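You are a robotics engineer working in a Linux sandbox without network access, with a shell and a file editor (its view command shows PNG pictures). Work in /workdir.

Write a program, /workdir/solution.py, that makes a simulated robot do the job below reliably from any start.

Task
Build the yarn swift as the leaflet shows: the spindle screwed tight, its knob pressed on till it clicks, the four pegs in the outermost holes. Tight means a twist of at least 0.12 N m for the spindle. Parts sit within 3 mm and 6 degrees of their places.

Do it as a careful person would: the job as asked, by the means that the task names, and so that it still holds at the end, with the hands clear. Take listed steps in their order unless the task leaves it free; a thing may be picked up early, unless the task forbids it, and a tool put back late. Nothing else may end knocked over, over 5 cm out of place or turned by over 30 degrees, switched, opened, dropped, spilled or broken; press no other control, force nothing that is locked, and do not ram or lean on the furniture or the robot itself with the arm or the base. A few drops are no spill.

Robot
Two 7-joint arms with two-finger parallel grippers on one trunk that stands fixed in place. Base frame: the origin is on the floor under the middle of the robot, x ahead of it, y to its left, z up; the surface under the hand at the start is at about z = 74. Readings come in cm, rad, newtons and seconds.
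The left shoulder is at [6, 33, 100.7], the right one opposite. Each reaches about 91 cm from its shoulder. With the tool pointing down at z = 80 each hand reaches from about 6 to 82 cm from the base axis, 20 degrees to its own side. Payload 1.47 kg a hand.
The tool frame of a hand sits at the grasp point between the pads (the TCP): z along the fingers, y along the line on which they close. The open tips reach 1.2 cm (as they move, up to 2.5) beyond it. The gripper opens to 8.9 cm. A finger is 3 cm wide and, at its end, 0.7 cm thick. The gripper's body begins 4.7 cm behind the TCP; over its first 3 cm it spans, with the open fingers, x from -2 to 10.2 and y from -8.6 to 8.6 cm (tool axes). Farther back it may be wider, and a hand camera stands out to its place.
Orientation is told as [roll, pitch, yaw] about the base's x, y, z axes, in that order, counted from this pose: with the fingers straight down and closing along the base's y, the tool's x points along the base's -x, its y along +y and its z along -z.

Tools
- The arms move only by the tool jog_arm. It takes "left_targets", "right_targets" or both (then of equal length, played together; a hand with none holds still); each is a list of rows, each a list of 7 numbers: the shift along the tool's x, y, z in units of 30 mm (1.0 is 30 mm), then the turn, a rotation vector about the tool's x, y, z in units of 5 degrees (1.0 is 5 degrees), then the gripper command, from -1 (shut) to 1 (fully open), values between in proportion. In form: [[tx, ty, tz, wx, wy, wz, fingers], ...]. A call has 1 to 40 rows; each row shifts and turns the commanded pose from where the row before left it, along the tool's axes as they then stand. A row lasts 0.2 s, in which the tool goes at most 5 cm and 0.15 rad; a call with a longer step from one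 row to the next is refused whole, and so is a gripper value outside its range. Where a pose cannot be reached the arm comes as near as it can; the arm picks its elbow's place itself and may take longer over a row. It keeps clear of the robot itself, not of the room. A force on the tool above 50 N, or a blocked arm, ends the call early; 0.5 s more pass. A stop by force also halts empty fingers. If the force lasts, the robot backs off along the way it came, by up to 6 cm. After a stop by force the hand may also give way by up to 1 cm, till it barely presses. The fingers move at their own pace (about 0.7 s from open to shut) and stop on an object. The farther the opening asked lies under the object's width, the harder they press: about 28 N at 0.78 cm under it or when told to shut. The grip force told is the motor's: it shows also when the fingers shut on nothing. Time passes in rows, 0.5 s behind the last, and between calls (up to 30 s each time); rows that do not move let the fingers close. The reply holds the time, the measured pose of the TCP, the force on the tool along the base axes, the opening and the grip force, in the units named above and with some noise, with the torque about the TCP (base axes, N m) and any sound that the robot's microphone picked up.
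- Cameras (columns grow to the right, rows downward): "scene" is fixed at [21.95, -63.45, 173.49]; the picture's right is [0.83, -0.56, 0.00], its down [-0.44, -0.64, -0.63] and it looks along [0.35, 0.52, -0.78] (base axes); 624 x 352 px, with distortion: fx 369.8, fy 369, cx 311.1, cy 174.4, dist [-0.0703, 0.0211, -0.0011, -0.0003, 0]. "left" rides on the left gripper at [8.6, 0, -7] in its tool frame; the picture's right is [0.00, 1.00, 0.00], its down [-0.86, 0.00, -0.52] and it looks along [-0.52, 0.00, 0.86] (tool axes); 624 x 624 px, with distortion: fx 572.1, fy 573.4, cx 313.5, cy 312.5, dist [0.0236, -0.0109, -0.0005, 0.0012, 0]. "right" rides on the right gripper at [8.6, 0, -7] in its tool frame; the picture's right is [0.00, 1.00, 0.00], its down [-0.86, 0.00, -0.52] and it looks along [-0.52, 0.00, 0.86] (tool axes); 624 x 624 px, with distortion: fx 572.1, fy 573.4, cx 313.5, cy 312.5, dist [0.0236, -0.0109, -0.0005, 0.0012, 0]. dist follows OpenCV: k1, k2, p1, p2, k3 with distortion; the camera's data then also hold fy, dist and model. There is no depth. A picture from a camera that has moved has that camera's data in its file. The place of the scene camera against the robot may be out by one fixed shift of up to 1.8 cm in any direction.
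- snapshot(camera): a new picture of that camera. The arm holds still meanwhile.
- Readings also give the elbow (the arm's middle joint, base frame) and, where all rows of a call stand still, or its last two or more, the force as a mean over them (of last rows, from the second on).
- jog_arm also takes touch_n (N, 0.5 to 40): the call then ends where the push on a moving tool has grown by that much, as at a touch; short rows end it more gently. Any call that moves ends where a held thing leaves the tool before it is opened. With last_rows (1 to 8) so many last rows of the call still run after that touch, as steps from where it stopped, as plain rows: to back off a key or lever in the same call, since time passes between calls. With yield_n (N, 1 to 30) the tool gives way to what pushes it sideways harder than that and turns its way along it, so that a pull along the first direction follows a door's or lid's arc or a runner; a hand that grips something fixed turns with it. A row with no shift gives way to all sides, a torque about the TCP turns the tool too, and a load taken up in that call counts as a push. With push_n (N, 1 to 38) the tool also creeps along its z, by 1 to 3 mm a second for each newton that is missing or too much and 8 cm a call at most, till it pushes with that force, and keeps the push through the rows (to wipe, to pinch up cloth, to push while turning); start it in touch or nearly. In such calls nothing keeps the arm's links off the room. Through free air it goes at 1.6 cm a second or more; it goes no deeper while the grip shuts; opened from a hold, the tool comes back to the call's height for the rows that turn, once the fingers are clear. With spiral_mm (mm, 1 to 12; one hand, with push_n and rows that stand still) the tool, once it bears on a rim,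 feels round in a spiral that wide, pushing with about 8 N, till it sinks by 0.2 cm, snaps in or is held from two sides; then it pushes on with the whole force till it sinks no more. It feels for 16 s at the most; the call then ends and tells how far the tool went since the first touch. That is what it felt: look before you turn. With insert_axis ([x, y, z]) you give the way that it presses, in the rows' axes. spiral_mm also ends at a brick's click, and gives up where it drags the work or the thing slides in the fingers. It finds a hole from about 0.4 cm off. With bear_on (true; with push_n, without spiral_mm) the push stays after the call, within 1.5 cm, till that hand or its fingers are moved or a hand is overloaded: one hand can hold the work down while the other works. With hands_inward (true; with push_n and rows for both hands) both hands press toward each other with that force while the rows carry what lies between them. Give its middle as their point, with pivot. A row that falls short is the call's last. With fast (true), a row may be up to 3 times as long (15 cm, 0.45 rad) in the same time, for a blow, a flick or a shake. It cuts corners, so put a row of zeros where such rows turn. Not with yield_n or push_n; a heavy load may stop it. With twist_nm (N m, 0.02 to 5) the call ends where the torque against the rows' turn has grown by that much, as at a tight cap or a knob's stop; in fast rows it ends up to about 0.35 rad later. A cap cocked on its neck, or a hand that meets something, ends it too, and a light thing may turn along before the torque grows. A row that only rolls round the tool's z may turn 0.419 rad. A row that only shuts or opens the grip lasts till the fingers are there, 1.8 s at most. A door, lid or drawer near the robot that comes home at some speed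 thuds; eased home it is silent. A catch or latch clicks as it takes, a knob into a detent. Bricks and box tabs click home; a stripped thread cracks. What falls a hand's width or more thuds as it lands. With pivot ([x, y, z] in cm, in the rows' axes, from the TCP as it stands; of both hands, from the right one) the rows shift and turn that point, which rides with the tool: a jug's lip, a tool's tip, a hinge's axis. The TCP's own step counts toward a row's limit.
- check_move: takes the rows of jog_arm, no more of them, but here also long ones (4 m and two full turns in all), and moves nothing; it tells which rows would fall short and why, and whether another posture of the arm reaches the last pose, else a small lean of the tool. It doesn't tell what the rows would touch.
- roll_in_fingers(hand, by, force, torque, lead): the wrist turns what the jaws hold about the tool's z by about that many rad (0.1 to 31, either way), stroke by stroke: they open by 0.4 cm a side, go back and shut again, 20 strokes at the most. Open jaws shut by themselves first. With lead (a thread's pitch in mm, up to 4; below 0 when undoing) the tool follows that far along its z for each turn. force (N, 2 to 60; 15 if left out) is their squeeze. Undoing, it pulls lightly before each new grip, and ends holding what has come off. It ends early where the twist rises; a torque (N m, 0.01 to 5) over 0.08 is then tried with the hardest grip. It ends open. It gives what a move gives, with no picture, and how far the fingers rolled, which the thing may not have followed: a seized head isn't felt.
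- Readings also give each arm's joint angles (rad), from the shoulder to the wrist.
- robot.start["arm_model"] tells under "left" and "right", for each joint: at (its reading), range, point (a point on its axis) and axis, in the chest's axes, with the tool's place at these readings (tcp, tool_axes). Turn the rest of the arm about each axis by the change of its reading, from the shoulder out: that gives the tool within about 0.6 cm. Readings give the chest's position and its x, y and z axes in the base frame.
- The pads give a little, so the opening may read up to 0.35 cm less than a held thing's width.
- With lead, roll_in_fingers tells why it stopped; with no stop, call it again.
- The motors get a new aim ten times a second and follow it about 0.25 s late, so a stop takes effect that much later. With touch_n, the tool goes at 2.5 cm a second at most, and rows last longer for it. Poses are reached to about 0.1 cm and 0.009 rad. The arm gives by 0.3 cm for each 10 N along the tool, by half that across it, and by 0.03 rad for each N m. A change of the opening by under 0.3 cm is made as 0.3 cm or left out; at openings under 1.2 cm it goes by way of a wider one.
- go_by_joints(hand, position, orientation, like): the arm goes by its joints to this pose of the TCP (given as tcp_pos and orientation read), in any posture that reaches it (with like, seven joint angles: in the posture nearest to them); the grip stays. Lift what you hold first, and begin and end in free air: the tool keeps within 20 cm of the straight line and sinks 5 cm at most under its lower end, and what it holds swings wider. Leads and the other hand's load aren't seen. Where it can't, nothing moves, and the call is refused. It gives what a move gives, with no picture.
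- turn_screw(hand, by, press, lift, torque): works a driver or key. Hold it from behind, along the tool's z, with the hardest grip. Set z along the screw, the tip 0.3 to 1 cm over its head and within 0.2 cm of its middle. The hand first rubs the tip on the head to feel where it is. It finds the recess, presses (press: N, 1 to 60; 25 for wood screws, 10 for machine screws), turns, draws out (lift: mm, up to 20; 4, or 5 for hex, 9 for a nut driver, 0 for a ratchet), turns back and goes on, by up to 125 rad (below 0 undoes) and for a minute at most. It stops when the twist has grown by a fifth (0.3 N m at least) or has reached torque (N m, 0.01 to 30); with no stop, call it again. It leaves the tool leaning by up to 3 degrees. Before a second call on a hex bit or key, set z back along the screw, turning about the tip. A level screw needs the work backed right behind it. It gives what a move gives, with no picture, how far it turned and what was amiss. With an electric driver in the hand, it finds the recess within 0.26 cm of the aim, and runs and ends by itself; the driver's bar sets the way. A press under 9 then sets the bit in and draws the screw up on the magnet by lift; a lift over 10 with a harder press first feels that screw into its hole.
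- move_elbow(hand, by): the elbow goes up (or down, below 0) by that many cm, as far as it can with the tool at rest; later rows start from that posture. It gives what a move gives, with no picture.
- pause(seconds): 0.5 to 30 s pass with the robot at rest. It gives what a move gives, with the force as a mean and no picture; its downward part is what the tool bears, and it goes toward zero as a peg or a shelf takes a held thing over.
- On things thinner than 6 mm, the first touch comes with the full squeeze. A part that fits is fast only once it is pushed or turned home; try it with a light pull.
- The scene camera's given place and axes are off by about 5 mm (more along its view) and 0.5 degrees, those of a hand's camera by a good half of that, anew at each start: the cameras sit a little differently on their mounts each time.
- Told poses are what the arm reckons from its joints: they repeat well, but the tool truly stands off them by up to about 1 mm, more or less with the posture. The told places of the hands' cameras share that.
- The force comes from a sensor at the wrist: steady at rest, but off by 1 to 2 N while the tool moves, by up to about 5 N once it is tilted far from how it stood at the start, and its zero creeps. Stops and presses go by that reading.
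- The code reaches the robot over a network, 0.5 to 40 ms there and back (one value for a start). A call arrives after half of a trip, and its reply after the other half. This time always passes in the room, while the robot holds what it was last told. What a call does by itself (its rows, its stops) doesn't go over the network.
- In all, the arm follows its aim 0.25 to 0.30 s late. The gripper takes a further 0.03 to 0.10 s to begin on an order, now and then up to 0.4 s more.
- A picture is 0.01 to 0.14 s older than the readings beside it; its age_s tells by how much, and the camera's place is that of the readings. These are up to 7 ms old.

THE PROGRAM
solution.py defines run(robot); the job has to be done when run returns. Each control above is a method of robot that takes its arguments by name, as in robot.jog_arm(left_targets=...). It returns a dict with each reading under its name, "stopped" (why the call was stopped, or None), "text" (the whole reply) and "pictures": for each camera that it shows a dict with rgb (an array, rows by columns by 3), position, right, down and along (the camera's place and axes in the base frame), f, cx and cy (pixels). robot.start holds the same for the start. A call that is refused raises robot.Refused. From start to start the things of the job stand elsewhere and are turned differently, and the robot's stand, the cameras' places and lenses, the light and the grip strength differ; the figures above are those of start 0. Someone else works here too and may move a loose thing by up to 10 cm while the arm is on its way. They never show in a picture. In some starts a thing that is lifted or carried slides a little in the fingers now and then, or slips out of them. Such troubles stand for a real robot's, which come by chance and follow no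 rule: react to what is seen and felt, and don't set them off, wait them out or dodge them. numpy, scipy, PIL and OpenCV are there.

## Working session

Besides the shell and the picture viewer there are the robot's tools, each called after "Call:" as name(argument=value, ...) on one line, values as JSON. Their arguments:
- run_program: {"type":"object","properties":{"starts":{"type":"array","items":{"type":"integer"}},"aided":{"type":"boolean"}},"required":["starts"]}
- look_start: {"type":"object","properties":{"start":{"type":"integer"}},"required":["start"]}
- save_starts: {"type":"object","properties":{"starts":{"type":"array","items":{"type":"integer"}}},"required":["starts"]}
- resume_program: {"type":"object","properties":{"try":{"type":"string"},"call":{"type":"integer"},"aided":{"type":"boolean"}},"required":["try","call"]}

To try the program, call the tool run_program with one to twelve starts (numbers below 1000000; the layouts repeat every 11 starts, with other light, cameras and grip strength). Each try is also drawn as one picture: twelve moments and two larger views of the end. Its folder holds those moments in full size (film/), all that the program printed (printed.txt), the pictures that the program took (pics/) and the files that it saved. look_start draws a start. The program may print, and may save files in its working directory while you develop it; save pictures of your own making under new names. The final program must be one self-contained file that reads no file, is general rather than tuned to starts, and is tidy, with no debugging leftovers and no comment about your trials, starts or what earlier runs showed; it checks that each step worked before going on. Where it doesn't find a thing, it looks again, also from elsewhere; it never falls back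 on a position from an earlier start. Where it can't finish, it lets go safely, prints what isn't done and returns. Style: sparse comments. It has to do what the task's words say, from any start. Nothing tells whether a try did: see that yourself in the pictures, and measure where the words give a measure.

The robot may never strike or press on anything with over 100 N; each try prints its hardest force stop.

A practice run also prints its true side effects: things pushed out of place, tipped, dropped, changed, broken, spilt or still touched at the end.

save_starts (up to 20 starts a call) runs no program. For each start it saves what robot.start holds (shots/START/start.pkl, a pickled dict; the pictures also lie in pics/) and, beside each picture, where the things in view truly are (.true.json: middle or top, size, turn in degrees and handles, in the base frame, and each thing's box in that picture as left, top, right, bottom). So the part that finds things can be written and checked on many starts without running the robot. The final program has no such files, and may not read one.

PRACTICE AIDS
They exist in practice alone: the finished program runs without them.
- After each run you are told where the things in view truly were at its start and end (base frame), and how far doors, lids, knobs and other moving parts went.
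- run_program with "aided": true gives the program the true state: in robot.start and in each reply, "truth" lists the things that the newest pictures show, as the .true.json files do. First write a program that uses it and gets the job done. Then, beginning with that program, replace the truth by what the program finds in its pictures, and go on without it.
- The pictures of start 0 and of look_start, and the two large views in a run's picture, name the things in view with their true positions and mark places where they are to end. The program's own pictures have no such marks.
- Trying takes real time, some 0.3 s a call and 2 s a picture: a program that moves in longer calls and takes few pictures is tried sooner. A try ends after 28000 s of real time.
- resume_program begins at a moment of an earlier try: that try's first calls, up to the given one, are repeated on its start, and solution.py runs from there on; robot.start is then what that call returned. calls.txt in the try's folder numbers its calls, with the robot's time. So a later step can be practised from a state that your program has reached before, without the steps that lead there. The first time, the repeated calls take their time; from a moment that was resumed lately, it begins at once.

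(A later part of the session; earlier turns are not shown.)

```bash
cd /workdir && ls -la . src dev data runs && cat src/a_head.py src/b_shapes.py
```

```text
.:
total 76
drwxr-xr-x 10 agent agent  4096 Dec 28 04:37 .
drwxr-xr-x 22 root  root   4096 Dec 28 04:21 ..
drwxr-xr-x  2 agent agent  4096 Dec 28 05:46 data
drwxr-xr-x  2 agent agent  4096 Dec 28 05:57 dev
drwxr-xr-x  2 agent agent  4096 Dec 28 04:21 pics
drwxr-xr-x 20 agent agent  4096 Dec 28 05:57 runs
drwxr-xr-x 22 agent agent  4096 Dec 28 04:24 shots
-rw-r--r--  1 agent agent 26655 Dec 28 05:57 solution.py
drwxr-xr-x  2 agent agent  4096 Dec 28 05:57 src
drwxr-xr-x  3 agent agent  4096 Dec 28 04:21 start0
-rw-r--r--  1 agent agent   518 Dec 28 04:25 tab.py
drwxr-xr-x  2 agent agent  4096 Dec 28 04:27 v

data:
total 328284
drwxr-xr-x  2 agent agent     4096 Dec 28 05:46 .
drwxr-xr-x 10 agent agent     4096 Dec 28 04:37 ..
-rw-r--r--  1 agent agent 77289000 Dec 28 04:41 c1.pkl
-rw-r--r--  1 agent agent 77283268 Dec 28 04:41 c10.pkl
-rw-r--r--  1 agent agent 77289000 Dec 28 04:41 c12.pkl
-rw-r--r--  1 agent agent 57384093 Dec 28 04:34 g1.pkl
-rw-r--r--  1 agent agent      457 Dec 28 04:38 g1cal.pkl
-rw-r--r--  1 agent agent 35135136 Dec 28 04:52 h1.pkl
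-rw-r--r--  1 agent agent    36425 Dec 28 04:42 perview.pkl
-rw-r--r--  1 agent agent 11711865 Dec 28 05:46 t.pkl

dev:
total 116
drwxr-xr-x  2 agent agent 4096 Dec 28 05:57 .
drwxr-xr-x 10 agent agent 4096 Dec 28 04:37 ..
-rw-r--r--  1 agent agent 1692 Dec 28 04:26 base0.py
-rw-r--r--  1 agent agent 4191 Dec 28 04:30 base1.py
-rw-r--r--  1 agent agent 1216 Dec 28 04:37 m1.py
-rw-r--r--  1 agent agent 1431 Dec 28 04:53 m10.py
-rw-r--r--  1 agent agent 1074 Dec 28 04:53 m11.py
-rw-r--r--  1 agent agent 1650 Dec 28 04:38 m2.py
-rw-r--r--  1 agent agent 1470 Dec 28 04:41 m3.py
-rw-r--r--  1 agent agent 1217 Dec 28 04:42 m4.py
-rw-r--r--  1 agent agent 1725 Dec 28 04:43 m5.py
-rw-r--r--  1 agent agent 2510 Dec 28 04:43 m6.py
-rw-r--r--  1 agent agent 1531 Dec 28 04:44 m7.py
-rw-r--r--  1 agent agent 2651 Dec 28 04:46 m8.py
-rw-r--r--  1 agent agent 1154 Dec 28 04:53 m9.py
-rw-r--r--  1 agent agent 1542 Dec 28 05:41 model1.py
-rw-r--r--  1 agent agent  992 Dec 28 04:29 mont.py
-rw-r--r--  1 agent agent 1514 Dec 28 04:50 p1.py
-rw-r--r--  1 agent agent 2334 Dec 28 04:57 p2.py
-rw-r--r--  1 agent agent  742 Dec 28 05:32 p3.py
-rw-r--r--  1 agent agent 3152 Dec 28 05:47 p4.py
-rw-r--r--  1 agent agent 1248 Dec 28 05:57 p5.py
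-rw-r--r--  1 agent agent 1521 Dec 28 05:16 pb.py
-rw-r--r--  1 agent agent  494 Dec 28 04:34 showlog.py
-rw-r--r--  1 agent agent  870 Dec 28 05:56 t1.py
-rw-r--r--  1 agent agent 5380 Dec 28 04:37 vis0.py
-rw-r--r--  1 agent agent  666 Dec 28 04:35 zoom.py

runs:
total 80
drwxr-xr-x 20 agent agent 4096 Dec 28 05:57 .
drwxr-xr-x 10 agent agent 4096 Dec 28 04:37 ..
drwxr-xr-x  3 agent agent 4096 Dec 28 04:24 002_start1
drwxr-xr-x  4 agent agent 4096 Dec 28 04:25 003_start0
drwxr-xr-x  4 agent agent 4096 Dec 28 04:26 004_start0
drwxr-xr-x  4 agent agent 4096 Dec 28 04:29 005_start1
drwxr-xr-x  4 agent agent 4096 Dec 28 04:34 006_start1
drwxr-xr-x  4 agent agent 4096 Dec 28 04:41 007_start1
drwxr-xr-x  4 agent agent 4096 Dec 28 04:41 007_start10
drwxr-xr-x  4 agent agent 4096 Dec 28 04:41 007_start12
drwxr-xr-x  4 agent agent 4096 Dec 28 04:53 008_start1
drwxr-xr-x  4 agent agent 4096 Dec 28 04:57 009_start1
drwxr-xr-x  4 agent agent 4096 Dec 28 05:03 010_start1
drwxr-xr-x  4 agent agent 4096 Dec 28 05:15 011_start1
drwxr-xr-x  4 agent agent 4096 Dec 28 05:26 012_start1
drwxr-xr-x  4 agent agent 4096 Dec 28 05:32 013_start1
drwxr-xr-x  4 agent agent 4096 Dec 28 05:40 014_start1
drwxr-xr-x  4 agent agent 4096 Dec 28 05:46 015_start1
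drwxr-xr-x  4 agent agent 4096 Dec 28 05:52 016_start1
drwxr-xr-x  4 agent agent 4096 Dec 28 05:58 017_start11

src:
total 40
drwxr-xr-x  2 agent agent  4096 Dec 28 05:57 .
drwxr-xr-x 10 agent agent  4096 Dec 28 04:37 ..
-rw-r--r--  1 agent agent  2367 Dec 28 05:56 a_head.py
-rw-r--r--  1 agent agent  9566 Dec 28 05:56 b_shapes.py
-rw-r--r--  1 agent agent  3102 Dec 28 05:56 c_world.py
-rw-r--r--  1 agent agent 10372 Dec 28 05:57 d_arm.py
"""Builds the yarn swift of the leaflet with two arms and their hand cameras. Lengths are in cm."""
import functools
import itertools

import cv2
import numpy as np
from scipy.spatial.transform import Rotation

DEG = np.pi / 180
X, Y, Z = np.eye(3)
TOOL_DOWN = np.diag([-1.0, 1.0, -1.0])
TABLE, OPEN, LINK_RADIUS = 74.0, 8.9, 6.0


# ---------------------------------------------------------------- geometry

def unit(v):
    return v / np.maximum(np.linalg.norm(v, axis=-1, keepdims=True), 1e-12)


def norm(v):
    return np.linalg.norm(v, axis=-1)


def turn(vector):
    return Rotation.from_rotvec(vector).as_matrix()


def turn_of(matrix):
    return Rotation.from_matrix(matrix).as_rotvec()


def angle(a, b):
    return np.arccos(np.clip(np.sum(unit(a) * unit(b), axis=-1), -1, 1))


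def swing(a, b):
    """The shortest turn that takes direction a to b."""
    axis = np.cross(a, b)
    if norm(axis) < 1e-9:
        axis = np.cross(a, X if abs(a[0]) < 0.9 else Y)
    return turn(unit(axis) * angle(a, b))


def wrap(a, period=2 * np.pi):
    return (a + period / 2) % period - period / 2


def heading(yaw):
    return np.array([np.cos(yaw), np.sin(yaw), 0.0])


class Pose:
    def __init__(self, p=(0, 0, 0), R=None):
        self.p = np.array(p, float)
        self.R = np.eye(3) if R is None else np.array(R, float)

    def __matmul__(self, other):
        return Pose(self(other.p), self.R @ other.R)

    def __call__(self, points):
        return np.asarray(points) @ self.R.T + self.p

    def local(self, points):
        return (np.asarray(points) - self.p) @ self.R

    def inv(self):
        return Pose(-self.R.T @ self.p, self.R.T)

    def moved(self, shift):
        return Pose(self.p + shift, self.R)

    def turned(self, R, about):
        return Pose(about + R @ (self.p - about), R @ self.R)

    def toward(self, other, share):
        return Pose(self.p + share * (other.p - self.p), turn(share * turn_of(other.R @ self.R.T)) @ self.R)

    def gap(self, other):
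        return norm(self.p - other.p), norm(turn_of(self.R @ other.R.T))

    @property
    def axis(self):
        return self.R[:, 2]

    @property
    def yaw(self):
        return np.arctan2(self.R[1, 0], self.R[0, 0])


def level(p, yaw=0.0):
    return Pose(p, turn(Z * yaw))


CAMERA = Pose([8.64, 0, -7], turn(-Y * np.arcsin(0.51716)) @ turn(Z * np.pi / 2))


# ---------------------------------------------------------------- shapes

class Solid:
    """A shape made from a flat outline (counter-clockwise), with its edges, skin and distance field."""
    CELL = 0.025

    def __init__(self, outline, paints):
        self.outline = np.array(outline, float)
        count = len(self.outline)
        self.paints = [paints] * count if isinstance(paints, str) else paints
        self.runs = np.roll(self.outline, -1, 0) - self.outline
        self.normals = unit(self.runs[:, ::-1] * [1, -1])
        before = np.roll(self.normals, 1, 0)
        self.convex = before[:, 0] * self.normals[:, 1] - before[:, 1] * self.normals[:, 0] > 1e-6
        self._edges, self._skin = [], []

    def add_edges(self, points, tangent, one, other, paint):
        rows = np.broadcast_arrays(points, tangent, one, other)
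        self._edges.append([r.reshape(-1, 3) for r in rows] + [np.full(rows[0].size // 3, PAINTS.index(paint))])

    def add_skin(self, points, normal, paint):
        rows = np.broadcast_arrays(points, normal)
        self._skin.append([r.reshape(-1, 3) for r in rows] + [np.full(rows[0].size // 3, PAINTS.index(paint))])

    def along(self, i, spacing):
        count = int(np.ceil(norm(self.runs[i]) / spacing))
        return self.outline[i] + self.runs[i] * ((np.arange(count) + 0.5) / count)[:, None]

    def finish(self, outlines):
        self.points, self.tangents, self.one, self.other, self.paint = map(np.concatenate, zip(*self._edges))
        self.skin, self.skin_normals, self.skin_paint = map(np.concatenate, zip(*self._skin))
        self.sharp = np.sum(self.one * self.other, 1) < 0.5
        self.low, self.high = self.points.min(0), self.points.max(0)
        self.middle, self.radius = (self.low + self.high) / 2, norm(self.high - self.low) / 2
        self.corners = np.array(list(itertools.product(*zip(self.low, self.high))))
        corners = np.concatenate(outlines)
        self.origin = corners.min(0) - 1.5
        mask = np.zeros(np.ceil((corners.max(0) + 1.5 - self.origin) / self.CELL).astype(int)[::-1], np.uint8)
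        for outline in outlines:
            cv2.fillPoly(mask, [np.round((outline - self.origin) / self.CELL * 16).astype(np.int32)], 1, shift=4)
        outside, inside = (cv2.distanceTransform(m, cv2.DIST_L2, 5) for m in (1 - mask, mask))
        self.field = (outside - inside + mask) * self.CELL

    def flat_distance(self, a, b):
        cell = (np.stack([a, b], -1) - self.origin) / self.CELL
        near = np.clip(np.round(cell), 0, np.array(self.field.shape[::-1]) - 1).astype(int)
        beyond = np.maximum(norm(cell - near) - 1, 0) * self.CELL
        return self.field[near[..., 1], near[..., 0]] + beyond

    def contour(self, eye, creases=True):
        """Which edge samples may show from the eye, and which of those lie on the silhouette."""
        sight = eye - self.points
        one, other = np.sum(sight * self.one, 1) > 0, np.sum(sight * self.other, 1) > 0
        index = np.flatnonzero((one != other) | (one & self.sharp & creases))
        return index, (one != other)[index]

    def hides(self, points, eye, margin):
        """Whether the solid, grown by margin, lies between the points and the eye."""
        ray = unit(eye - points) + 1e-9
        a, b = (self.low - 0.2 - points) / ray, (self.high + 0.2 - points) / ray
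        enter = np.maximum(np.minimum(a, b).max(1), 0.1 + 3 * max(margin, 0))
        leave = np.minimum(np.maximum(a, b).min(1), norm(eye - points))
        hidden = np.zeros(len(points), bool)
        i = np.flatnonzero(leave > enter)
        if len(i):
            steps = enter[i, None] + (leave - enter)[i, None] * np.linspace(0, 1, 20)
            hidden[i] = (self.distance(points[i, None] + ray[i, None] * steps[..., None]) < margin).any(1)
        return hidden


class Lathe(Solid):
    """An outline of (radius, height) spun about z."""
    round = True

    def __init__(self, outline, paints, facets=48):
        super().__init__(outline, paints)
        phi = np.arange(facets) * 2 * np.pi / facets

        def spin(flat, at):
            flat = np.atleast_2d(flat)[:, None]
            return np.stack(np.broadcast_arrays(flat[..., 0] * np.cos(at), flat[..., 0] * np.sin(at), flat[..., 1]), -1)

        half = np.pi / facets
        for i, (corner, run, normal) in enumerate(zip(self.outline, self.runs, self.normals)):
            if corner[0] > 0 and self.convex[i]:
                at = phi if corner[0] > 0.75 else phi[::2]
                self.add_edges(spin(corner, at), spin([1, 0], at + np.pi / 2), spin(self.normals[i - 1], at),
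                               spin(normal, at), self.paints[i])
            if corner[0] + run[0] / 2 > 0:
                self.add_skin(spin(self.along(i, 0.35), phi[::3]), spin(normal, phi[::3]), self.paints[i])
                if abs(run[1]) > 0:
                    self.add_edges(spin(self.along(i, 0.15), phi), spin(unit(run), phi), spin(normal, phi - half),
                                   spin(normal, phi + half), self.paints[i])
        self.finish([self.outline, self.outline * [-1, 1]])

    def distance(self, points):
        return self.flat_distance(np.hypot(points[..., 0], points[..., 1]), points[..., 2])


class Prism(Solid):
    """An outline in (x, z) drawn out along y, with bores (x, radius, bottom, top) along z."""
    round = False

    def __init__(self, outline, width, paint, bores=(), spacing=0.3):
        super().__init__(outline, paint)
        self.half, self.bores = width / 2, bores

        def lift(flat, y=0.0):
            flat = np.atleast_2d(flat)[:, None]
            return np.stack(np.broadcast_arrays(flat[..., 0], np.atleast_1d(y), flat[..., 1]), -1)

        count = int(np.ceil(width / spacing))
        across = (np.arange(count) + 0.5) * width / count - self.half
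        for i, (corner, run, normal) in enumerate(zip(self.outline, self.runs, self.normals)):
            if self.convex[i]:
                self.add_edges(lift(corner, across), Y, lift(self.normals[i - 1]), lift(normal), paint)
            self.add_skin(lift(self.along(i, 2 * spacing), across[::2]), lift(normal), paint)
            for side in (-1, 1):
                self.add_edges(lift(self.along(i, spacing), side * self.half), lift(unit(run)), lift(normal),
                               side * Y, paint)
                self.add_skin(lift(self.along(i, 2 * spacing) - 0.1 * normal, side * self.half), side * Y, paint)
        out = np.array([heading(a) for a in np.arange(24) * np.pi / 12])
        for x, radius, bottom, top in bores:
            for z, normal in ((bottom, -Z), (top, Z)):
                self.add_edges([x, 0, z] + radius * out, np.cross(Z, out), -out, normal, paint)
        self.finish([self.outline])

    def distance(self, points):
        flat, side = self.flat_distance(points[..., 0], points[..., 2]), np.abs(points[..., 1]) - self.half
        distance = np.hypot(np.maximum(flat, 0), np.maximum(side, 0)) + np.minimum(np.maximum(flat, side), 0)
        for x, radius, _, _ in self.bores:
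            distance = np.maximum(distance, radius - np.hypot(points[..., 0] - x, points[..., 1]))
        return distance


def block(length, width, height, paint, bores=(), spacing=0.3):
    outline = [(-length / 2, 0), (length / 2, 0), (length / 2, height), (-length / 2, height)]
    return Prism(outline, width, paint, bores, spacing)


def lap_bar(length, width, height, paint, notch_up, bore, holes=()):
    a, n, h = length / 2, width / 2 + 0.03, height
    outline = [(-a, 0), (a, 0), (a, h), (n + 0.1, h), (n, h - 0.1), (n, h / 2), (-n, h / 2), (-n, h - 0.1),
               (-n - 0.1, h), (-a, h)]
    if not notch_up:
        outline = [(-x, h - z) for x, z in outline]
    bores = [(0, bore, 0, h / 2) if notch_up else (0, bore, h / 2, h)] + [(x, 0.54, 0, h) for x in holes]
    return Prism(outline, width, paint, bores)


def ring(outer, inner, height, paint):
    return Lathe([(inner, 0), (outer, 0), (outer, height), (inner, height)], paint)


def dome(radius, centre, start, count):
    return [(radius * np.sin(a), centre + radius * np.cos(a)) for a in np.linspace(start, 0, count)]


PAINTS = ["wood", "dark", "blue", "white", "yellow", "green", "pink", "red", "mat", "steel", "black"]
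PEG_HOLE, CRANK_HOLE = 15.5, 6.0
ARM_HOLES = [side * (PEG_HOLE - 3 * i) for side in (-1, 1) for i in range(3)]
SHAPES = {
    "foot": lap_bar(23, 3.6, 2.4, "dark", True, 0.4),
    "cross foot": lap_bar(23, 3.6, 2.4, "wood", False, 0.45),
    "blue arm": lap_bar(34, 3, 1.8, "blue", True, 0.73, ARM_HOLES),
    "white arm": lap_bar(34, 3, 1.8, "white", False, 0.73, ARM_HOLES + [CRANK_HOLE]),
    "washer": ring(2.0, 0.73, 0.8, "white"),
    "hub disc": ring(1.7, 0.73, 0.8, "yellow"),
    "spindle": Lathe([(0, 0), (0.3, 0), (0.3, 2.0), (1.42, 2.0), (1.5, 2.08), (1.5, 3.22), (1.42, 3.3), (0.69, 3.3),
                      (0.69, 6.55), (0.58, 6.7), (0.45, 6.7), (0.45, 7.55), (0.35, 7.7), (0, 7.7)],
                     ["steel"] * 2 + ["wood"] * 12),
    "knob": Lathe([(0, 1.2), (0.48, 1.2), (0.48, 0)] + dome(1.4, 0.9, 2.27, 10), "green"),
    "peg": Lathe([(0, 0), (0.38, 0), (0.5, 0.15), (0.5, 1.5), (1.2, 1.5), (1.2, 1.9), (0.65, 2.45)]
                 + dome(1.0, 8.6, 2.43, 9), ["wood"] * 7 + ["pink"] * 9),
    "crank pin": Lathe([(0, 0), (0.38, 0), (0.5, 0.15), (0.5, 1.5), (0.9, 1.5), (0.9, 2.1), (0.4, 2.1), (0.4, 6.05),
                        (0.3, 6.2), (0, 6.2)], "wood"),
    "crank grip": Lathe([(0.46, 0), (0.8, 0), (1.05, 0.8), (1.05, 2.8), (0.8, 3.6), (0.46, 3.6)], "red"),
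}
```

```bash
cd /workdir && cat src/c_world.py src/d_arm.py dev/p5.py
```

```text
# ---------------------------------------------------------------- things and room

class Trouble(Exception):
    """A step did not go as planned; the message tells what was seen or felt."""


class Thing:
    def __init__(self, kind, pose, loose=True):
        self.kind, self.shape, self.pose, self.loose = kind, SHAPES[kind], pose, loose

    def at(self, pose):
        return Thing(self.kind, pose, self.loose)

    @property
    def middle(self):
        return self.pose(self.shape.middle)


def clearance(centres, radii, things, cap=2.0):
    """The least gap between each set of balls (centres [..., ball, 3]) and the things or the table."""
    radii = np.broadcast_to(radii, centres.shape[:-1])
    gap = np.minimum(centres[..., 2] - TABLE - radii, cap)
    flat = centres.reshape(-1, 3)
    low, high = flat.min(0) - radii.max() - cap, flat.max(0) + radii.max() + cap
    for thing in things:
        box = thing.pose(thing.shape.corners)
        if (box.min(0) > high).any() or (box.max(0) < low).any():
            continue
        near = centres[..., 2] - radii - box[:, 2].max() < gap
        local = thing.pose.local(centres[near])
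        gap[near] = np.minimum(gap[near], thing.shape.distance(local) - radii[near])
    return gap.min(-1)


def finger_reach(width):
    """How far the fingertips stand beyond the TCP."""
    return np.sqrt(5.5 ** 2 - (width / 2 - 0.9) ** 2) - 2.94


@functools.lru_cache(None)
def hand_balls(width):
    """Balls (x, y, z, radius) that cover the hand in the tool frame; the fingers' come first."""
    y, z = width / 2, finger_reach(width)
    finger = [(x, y + 0.35, z - back, 0.35) for x in (-1.22, -0.6, 0, 0.6, 1.22) for back in np.arange(0.33, 4, 0.57)]
    finger += [(x, y + 0.95, z - back, 0.45) for x in (-0.4, 0.4) for back in (1.4, 2.1, 2.8, 3.5, 4.2)]
    hinge = np.array([y + 1.0, z - 4.8])
    knuckle = np.array([np.interp(width, [0, 4.4, 8.9], at) for at in ([4.7, 6.4, 8.0], [-4.3, -5.3, -6.8])])
    finger += [(x, *(hinge + share * ([2.0, -6.8] - hinge)), 0.7) for x in (-0.9, 0.9) for share in (0, 0.4)]
    finger += [(0, *(hinge + share * (knuckle - hinge)), 1.1) for share in (0.4, 0.7, 1)]
    body = [(x, y, -6.1, 1.7) for x in (-1.1, 1.1) for y in (-4.1, -2, 0, 2, 4.1)]
    body += [(0, y, -9.6, 3.5) for y in (-2.7, 0, 2.7)] + [(0, y, -13.8, 4.2) for y in (-1.9, 1.9)]
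    body += [(0, 0, z, 4.7) for z in (-17.5, -21.5, -25.5)]
    body += [(9.0, 0, -8.1, 2.7), (6.3, 0, -10.0, 1.4), (4.5, 0, -11.2, 1.4), (-4.3, 0, -10.2, 2.9)]
    finger = np.array(finger)
    return np.concatenate([finger, finger * [1, -1, 1, 1], body])


def placed(balls, p, R):
    """The centres of balls that ride with many tool poses."""
    return p[:, None] + balls[..., :3] @ R.transpose(0, 2, 1)


def stack(poses):
    return np.array([pose.p for pose in poses]), np.array([pose.R for pose in poses])


def line(start, end, step=1.0, step_turn=0.08):
    distance, twist = start.gap(end)
    count = int(max(1, np.ceil(distance / step), np.ceil(twist / step_turn)))
    return [start.toward(end, (i + 1) / count) for i in range(count)]


# ---------------------------------------------------------------- arms

class Chain:
    """The kinematics of one arm, for many postures at once."""

    def __init__(self, model, chest):
        self.at = np.array(model["at"])
        self.low, self.high = np.array(model["range"]).T + [[0.12], [-0.12]]
        self.low[3] = 0.72
        self.points, self.axes = chest(model["point"]), unit(np.array(model["axis"])) @ chest.R.T
        self.tool = chest @ Pose(model["tcp"], turn(turn_of(np.array(model["tool_axes"]).T)))
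        self.cross = np.array([np.cross(np.eye(3), axis) for axis in self.axes])
        self.shoulder = self.points[1]

    def forward(self, q):
        R, shift, points, axes = np.tile(np.eye(3), (len(q), 1, 1)), 0, [], []
        for change, point, axis, cross in zip((q - self.at).T[..., None, None], self.points, self.axes, self.cross):
            points.append(R @ point + shift)
            axes.append(R @ axis)
            R = R @ (np.eye(3) + np.sin(change) * cross + (1 - np.cos(change)) * (cross @ cross))
            shift = points[-1] - R @ point
        return R @ self.tool.p + shift, R @ self.tool.R, np.stack(points, 1), np.stack(axes, 1)

    def rough(self, p, R):
        """The wrist's place from the shoulder and the last joint's angle, roughly, with the elbow up."""
        z = R[..., 2]
        back = p - 24.7 * z - self.shoulder
        outward = unit(back * [1, 1, 0]) + 0.2 * Z
        outward = unit(outward - z * np.sum(outward * z, -1, keepdims=True))
        return back - 7.6 * outward, np.arctan2(-np.sum(outward * R[..., 1], -1), np.sum(outward * R[..., 0], -1))

    def solve(self, p, R, seed=None):
        """Elbow-up joint angles for tool poses, and by how much they miss (cm)."""
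        wrist, roll = self.rough(p, R)
        q = np.tile([0, 0.6, 0, 1.4, 0, 1.0, 0] if seed is None else seed, (len(p), 1))
        if seed is None:
            q[:, 0], q[:, 6] = np.arctan2(wrist[:, 1], wrist[:, 0]) * np.sign(self.axes[0, 2]), roll * self.roll_sign
        ease = np.array([1, 1, 0.3, 1, 1, 1, 1])
        for _ in range(24):
            q = np.clip(q, self.low, self.high)
            at, frame, points, axes = self.forward(q)
            error = np.hstack([(p - at) / 30, np.cross(frame, R, axis=1).sum(2) / 2])
            J = np.concatenate([np.cross(axes, at[:, None] - points) / 30, axes], 2) * ease[:, None]
            step = ease * (J @ np.linalg.solve(J.transpose(0, 2, 1) @ J + 0.002 * np.eye(6), error[..., None]))[..., 0]
            q = q + step / np.maximum(1, np.abs(step).max(1, keepdims=True) / 0.4)
        return np.clip(q, self.low, self.high), 30 * norm(error) + 30 * (np.sum(frame * R, (1, 2)) < 2)

    @property
    def roll_sign(self):
        return np.sign(self.axes[6] @ self.tool.axis)

    def link_balls(self, q):
        """The centres of balls of LINK_RADIUS that cover the wrist and the forearm."""
        points = self.forward(q)[2]
        return np.stack([points[:, 5] + share * (points[:, 3] - points[:, 5]) for share in (0, 0.25, 0.5, 1)], 1)


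class Arm:
    def __init__(self, cell, name):
        self.cell, self.name, self.side = cell, name, 1 if name == "left" else -1
        start = cell.reading
        chest = Pose(start["chest position"], turn(turn_of(np.array(start["chest axes"]).T)))
        self.chain = Chain(start["arm_model"][name], chest)
        self.opening, self.mount, self.tint = OPEN, CAMERA, np.ones(3)
        self.held = self.hold = None

    def read(self, key):
        return np.array(self.cell.reading[f"{self.name}_{key}"], float)

    @property
    def pose(self):
        return Pose(self.read("tcp_pos"), Rotation.from_euler("xyz", self.read("orientation")).as_matrix() @ TOOL_DOWN)

    @property
    def width(self):
        return round(float(np.clip(self.read("width"), 0, OPEN)), 1)

    def call(self, control, **arguments):
        try:
            self.cell.reading = getattr(self.cell.robot, control)(**arguments)
        except self.cell.robot.Refused as refusal:
            raise Trouble(f"the robot refused {control}: {refusal}") from None
        if self.held:
            self.held.pose = self.pose @ self.hold
        return self.cell.reading["stopped"]

    def rows(self, path, still=0):
        grip = float(np.clip(2 * self.opening / OPEN - 1, -1, 1))
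        steps = [a.inv() @ b for a, b in zip([self.pose] + path, path)] + [Pose()] * still
        return [[*map(float, step.p / 3), *map(float, turn_of(step.R) / (5 * DEG)), grip] for step in steps]

    def follow(self, path, still=0, **options):
        """Runs through the poses; returns why it stopped early, if it did."""
        rows, hold = self.rows(path, still), self.held and self.width
        for i in range(0, len(rows), 40):
            stopped = self.call("jog_arm", **{f"{self.name}_targets": rows[i:i + 40]}, **options)
            if hold and self.width < hold - 0.7:
                kind, self.held = self.held.kind, None
                raise Trouble(f"the {kind} left the fingers")
            if stopped:
                return stopped
            aim = path[min(i + 39, len(path) - 1)] if path else self.pose
            if "push_n" not in options and self.pose.gap(aim) @ np.array([1, 10]) > 1.6:
                raise Trouble(f"the {self.name} arm fell short of its way")
        return None

    def run(self, path, still=0):
        stopped = self.follow(path, still)
        if stopped:
            raise Trouble(stopped)

    def feel(self, goal, force=4.0, step=0.4):
        """Goes straight to the goal; returns whether a touch ended the way."""
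        return bool(self.follow(line(self.pose, goal, step, 0.04), touch_n=force))

    def settle(self, goal, within=0.04):
        for _ in range(4):
            self.run(line(self.pose, goal, 1.5), still=2)
            distance, twist = self.pose.gap(goal)
            if distance < within and twist < 0.006:
                break

    def fingers(self, opening):
        self.opening = opening
        return self.follow([], still=2)

    def balls(self, width=None):
        balls = hand_balls(self.width if width is None else width)
        if self.held:
            own = self.held.shape.balls
            balls = np.concatenate([balls, np.c_[self.hold(own[:, :3]), own[:, 3]]])
        return balls

    def room(self, path, things, width=None, cap=2.0):
        balls = self.balls(width)
        return clearance(placed(balls, *stack(path)), balls[:, 3], things, cap)

    def reaches(self, poses, things=()):
        q, miss = self.chain.solve(*stack(poses))
        return (miss < 0.1) & (clearance(self.chain.link_balls(q), LINK_RADIUS, things) > 0)

    def way(self, goal, things, width):
        """A free way to the goal: up as far as needed, across by the joints, and down."""
        start, chain = self.pose, self.chain
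        wanted = np.minimum(self.room([start, goal], things, width) - 0.15, 1.5)
        direct = line(start, goal, 1.0)
        if start.gap(goal) @ np.array([1, 30]) < 20 and self.reaches(direct).all():
            if self.room(direct, things, width).min() > wanted.min():
                return line(start, goal, 2.5)
        now = self.read("joint angles")
        for height in np.arange(min(start.p[2], goal.p[2]) + 1, 116, 2.5):
            up, down = (pose.moved(Z * max(height - pose.p[2], 0)) for pose in (start, goal))
            a = chain.solve(*stack([up]), seed=now)[0][0]
            b = chain.solve(*stack([down]), seed=chain.solve(*stack([goal]))[0][0])[0][0]
            q = a + np.linspace(0, 1, int(np.abs(b - a).max() / 0.02) + 2)[:, None] * (b - a)
            across = [Pose(p, R) for p, R in zip(*chain.forward(q)[:2])]
            rise, fall = line(start, across[0]), line(across[-1], goal)
            if (self.room(across, things, width).min() > 1.5 and self.room(rise, things, width).min() > wanted[0]
                    and self.room(fall, things, width).min() > wanted[1]
                    and clearance(chain.link_balls(q), LINK_RADIUS, things).min() > 0):
                pace = 2.5 if self.held else 3.5
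                return (line(start, across[0], 2.0) + thin(across, pace) + line(across[-1], goal, 2.0))
        raise Trouble(f"no free way for the {self.name} hand")

    def travel(self, goal, opening=None):
        """Goes to a pose in free air and comes to rest there."""
        self.cell.make_way_for(self)
        self.glide(goal, opening)

    def glide(self, goal, opening=None):
        things = [thing for thing in self.cell.things if thing is not self.held]
        if opening is not None and not self.held:
            if self.room([self.pose], things, round(opening, 1))[0] > 0.5:
                self.opening = opening
        width = self.width if self.held else round(max(self.opening, self.width), 1)
        self.run(self.way(goal, things, width), still=3)
        if opening is not None and abs(opening - self.opening) > 0.05 and not self.held:
            self.fingers(opening)
        elbow = self.chain.forward(self.chain.solve(*stack([goal]))[0])[2][0, 3]
        if norm(self.read("elbow") - elbow) > 8 and self.read("elbow")[2] < elbow[2] - 1:
            self.call("move_elbow", hand=self.name, by=float(elbow[2] - self.read("elbow")[2]))
            self.run(line(self.pose, goal), still=3)

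    def jump(self, goal):
        """Goes by the joints into the elbow-up posture at a pose high above the table."""
        self.call("go_by_joints", hand=self.name, position=goal.p.tolist(),
                  orientation=Rotation.from_matrix(goal.R @ TOOL_DOWN).as_euler("xyz").tolist(),
                  like=self.chain.solve(*stack([goal]))[0][0].tolist())

    @property
    def rest(self):
        return Pose([50, 58 * self.side, 103], tool_axes(np.pi + 0.5 * self.side))

    def snapshot(self):
        picture = self.cell.robot.snapshot(camera=self.name)["pictures"][self.name]
        return View(picture, self.pose, self.mount, self.width, self.tint)


def tool_axes(yaw, lean=0.0):
    return turn(Z * yaw) @ turn(Y * lean) @ TOOL_DOWN


def thin(path, step):
    """As few of the poses as make rows of the given pace."""
    kept = [path[0]]
    for pose, following in zip(path[1:], path[2:]):
        distance, twist = kept[-1].gap(following)
        if distance > step or twist > 0.04 * step:
            kept.append(pose)
    return kept[1:] + path[-1:]
import pickle
class View:
    def __init__(s,picture,tool,mount,width,tint): s.d=dict(pic=picture,tool=(tool.p,tool.R),width=width)
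class Cell:
    def __init__(s,robot):
        s.robot,s.reading,s.things=robot,robot.start,[]
        s.arms=[Arm(s,n) for n in('left','right')]
    def make_way_for(s,a): pass
def aimed(target,distance,R): return Pose(np.array(target)-R@CAMERA([0,0,distance]),R)
def run(robot):
    c=Cell(robot); log=[]
    def snap(a,tag):
        r=robot.snapshot(camera=a.name); w=float(a.read('width'))
        log.append(dict(pic=r['pictures'][a.name],tool=(a.pose.p,a.pose.R),width=w,hand=a.name,tag=tag,truth=r.get('truth'),q=a.read('joint angles'),clock=c.reading['clock']))
    for a in c.arms: a.jump(a.rest)
    for a in c.arms:
        for k,(x,y) in enumerate(((70,50),(70,28),(70,6),(45,6),(45,28),(45,50))):
            a.travel(aimed([x,y*a.side,75],42,tool_axes(np.pi,(25 if x>50 else 10)*DEG)),OPEN); a.follow([],2)
            snap(a,'survey')
            if k==0:
                for w in (6.6,4.4,2.2):
                    a.fingers(w); snap(a,'fingers')
        a.travel(a.rest)
    for l in log: l['pic']=dict(l['pic'],rgb=cv2.imencode('.png',l['pic']['rgb'])[1])
    pickle.dump(log,open('log.pkl','wb'))
```

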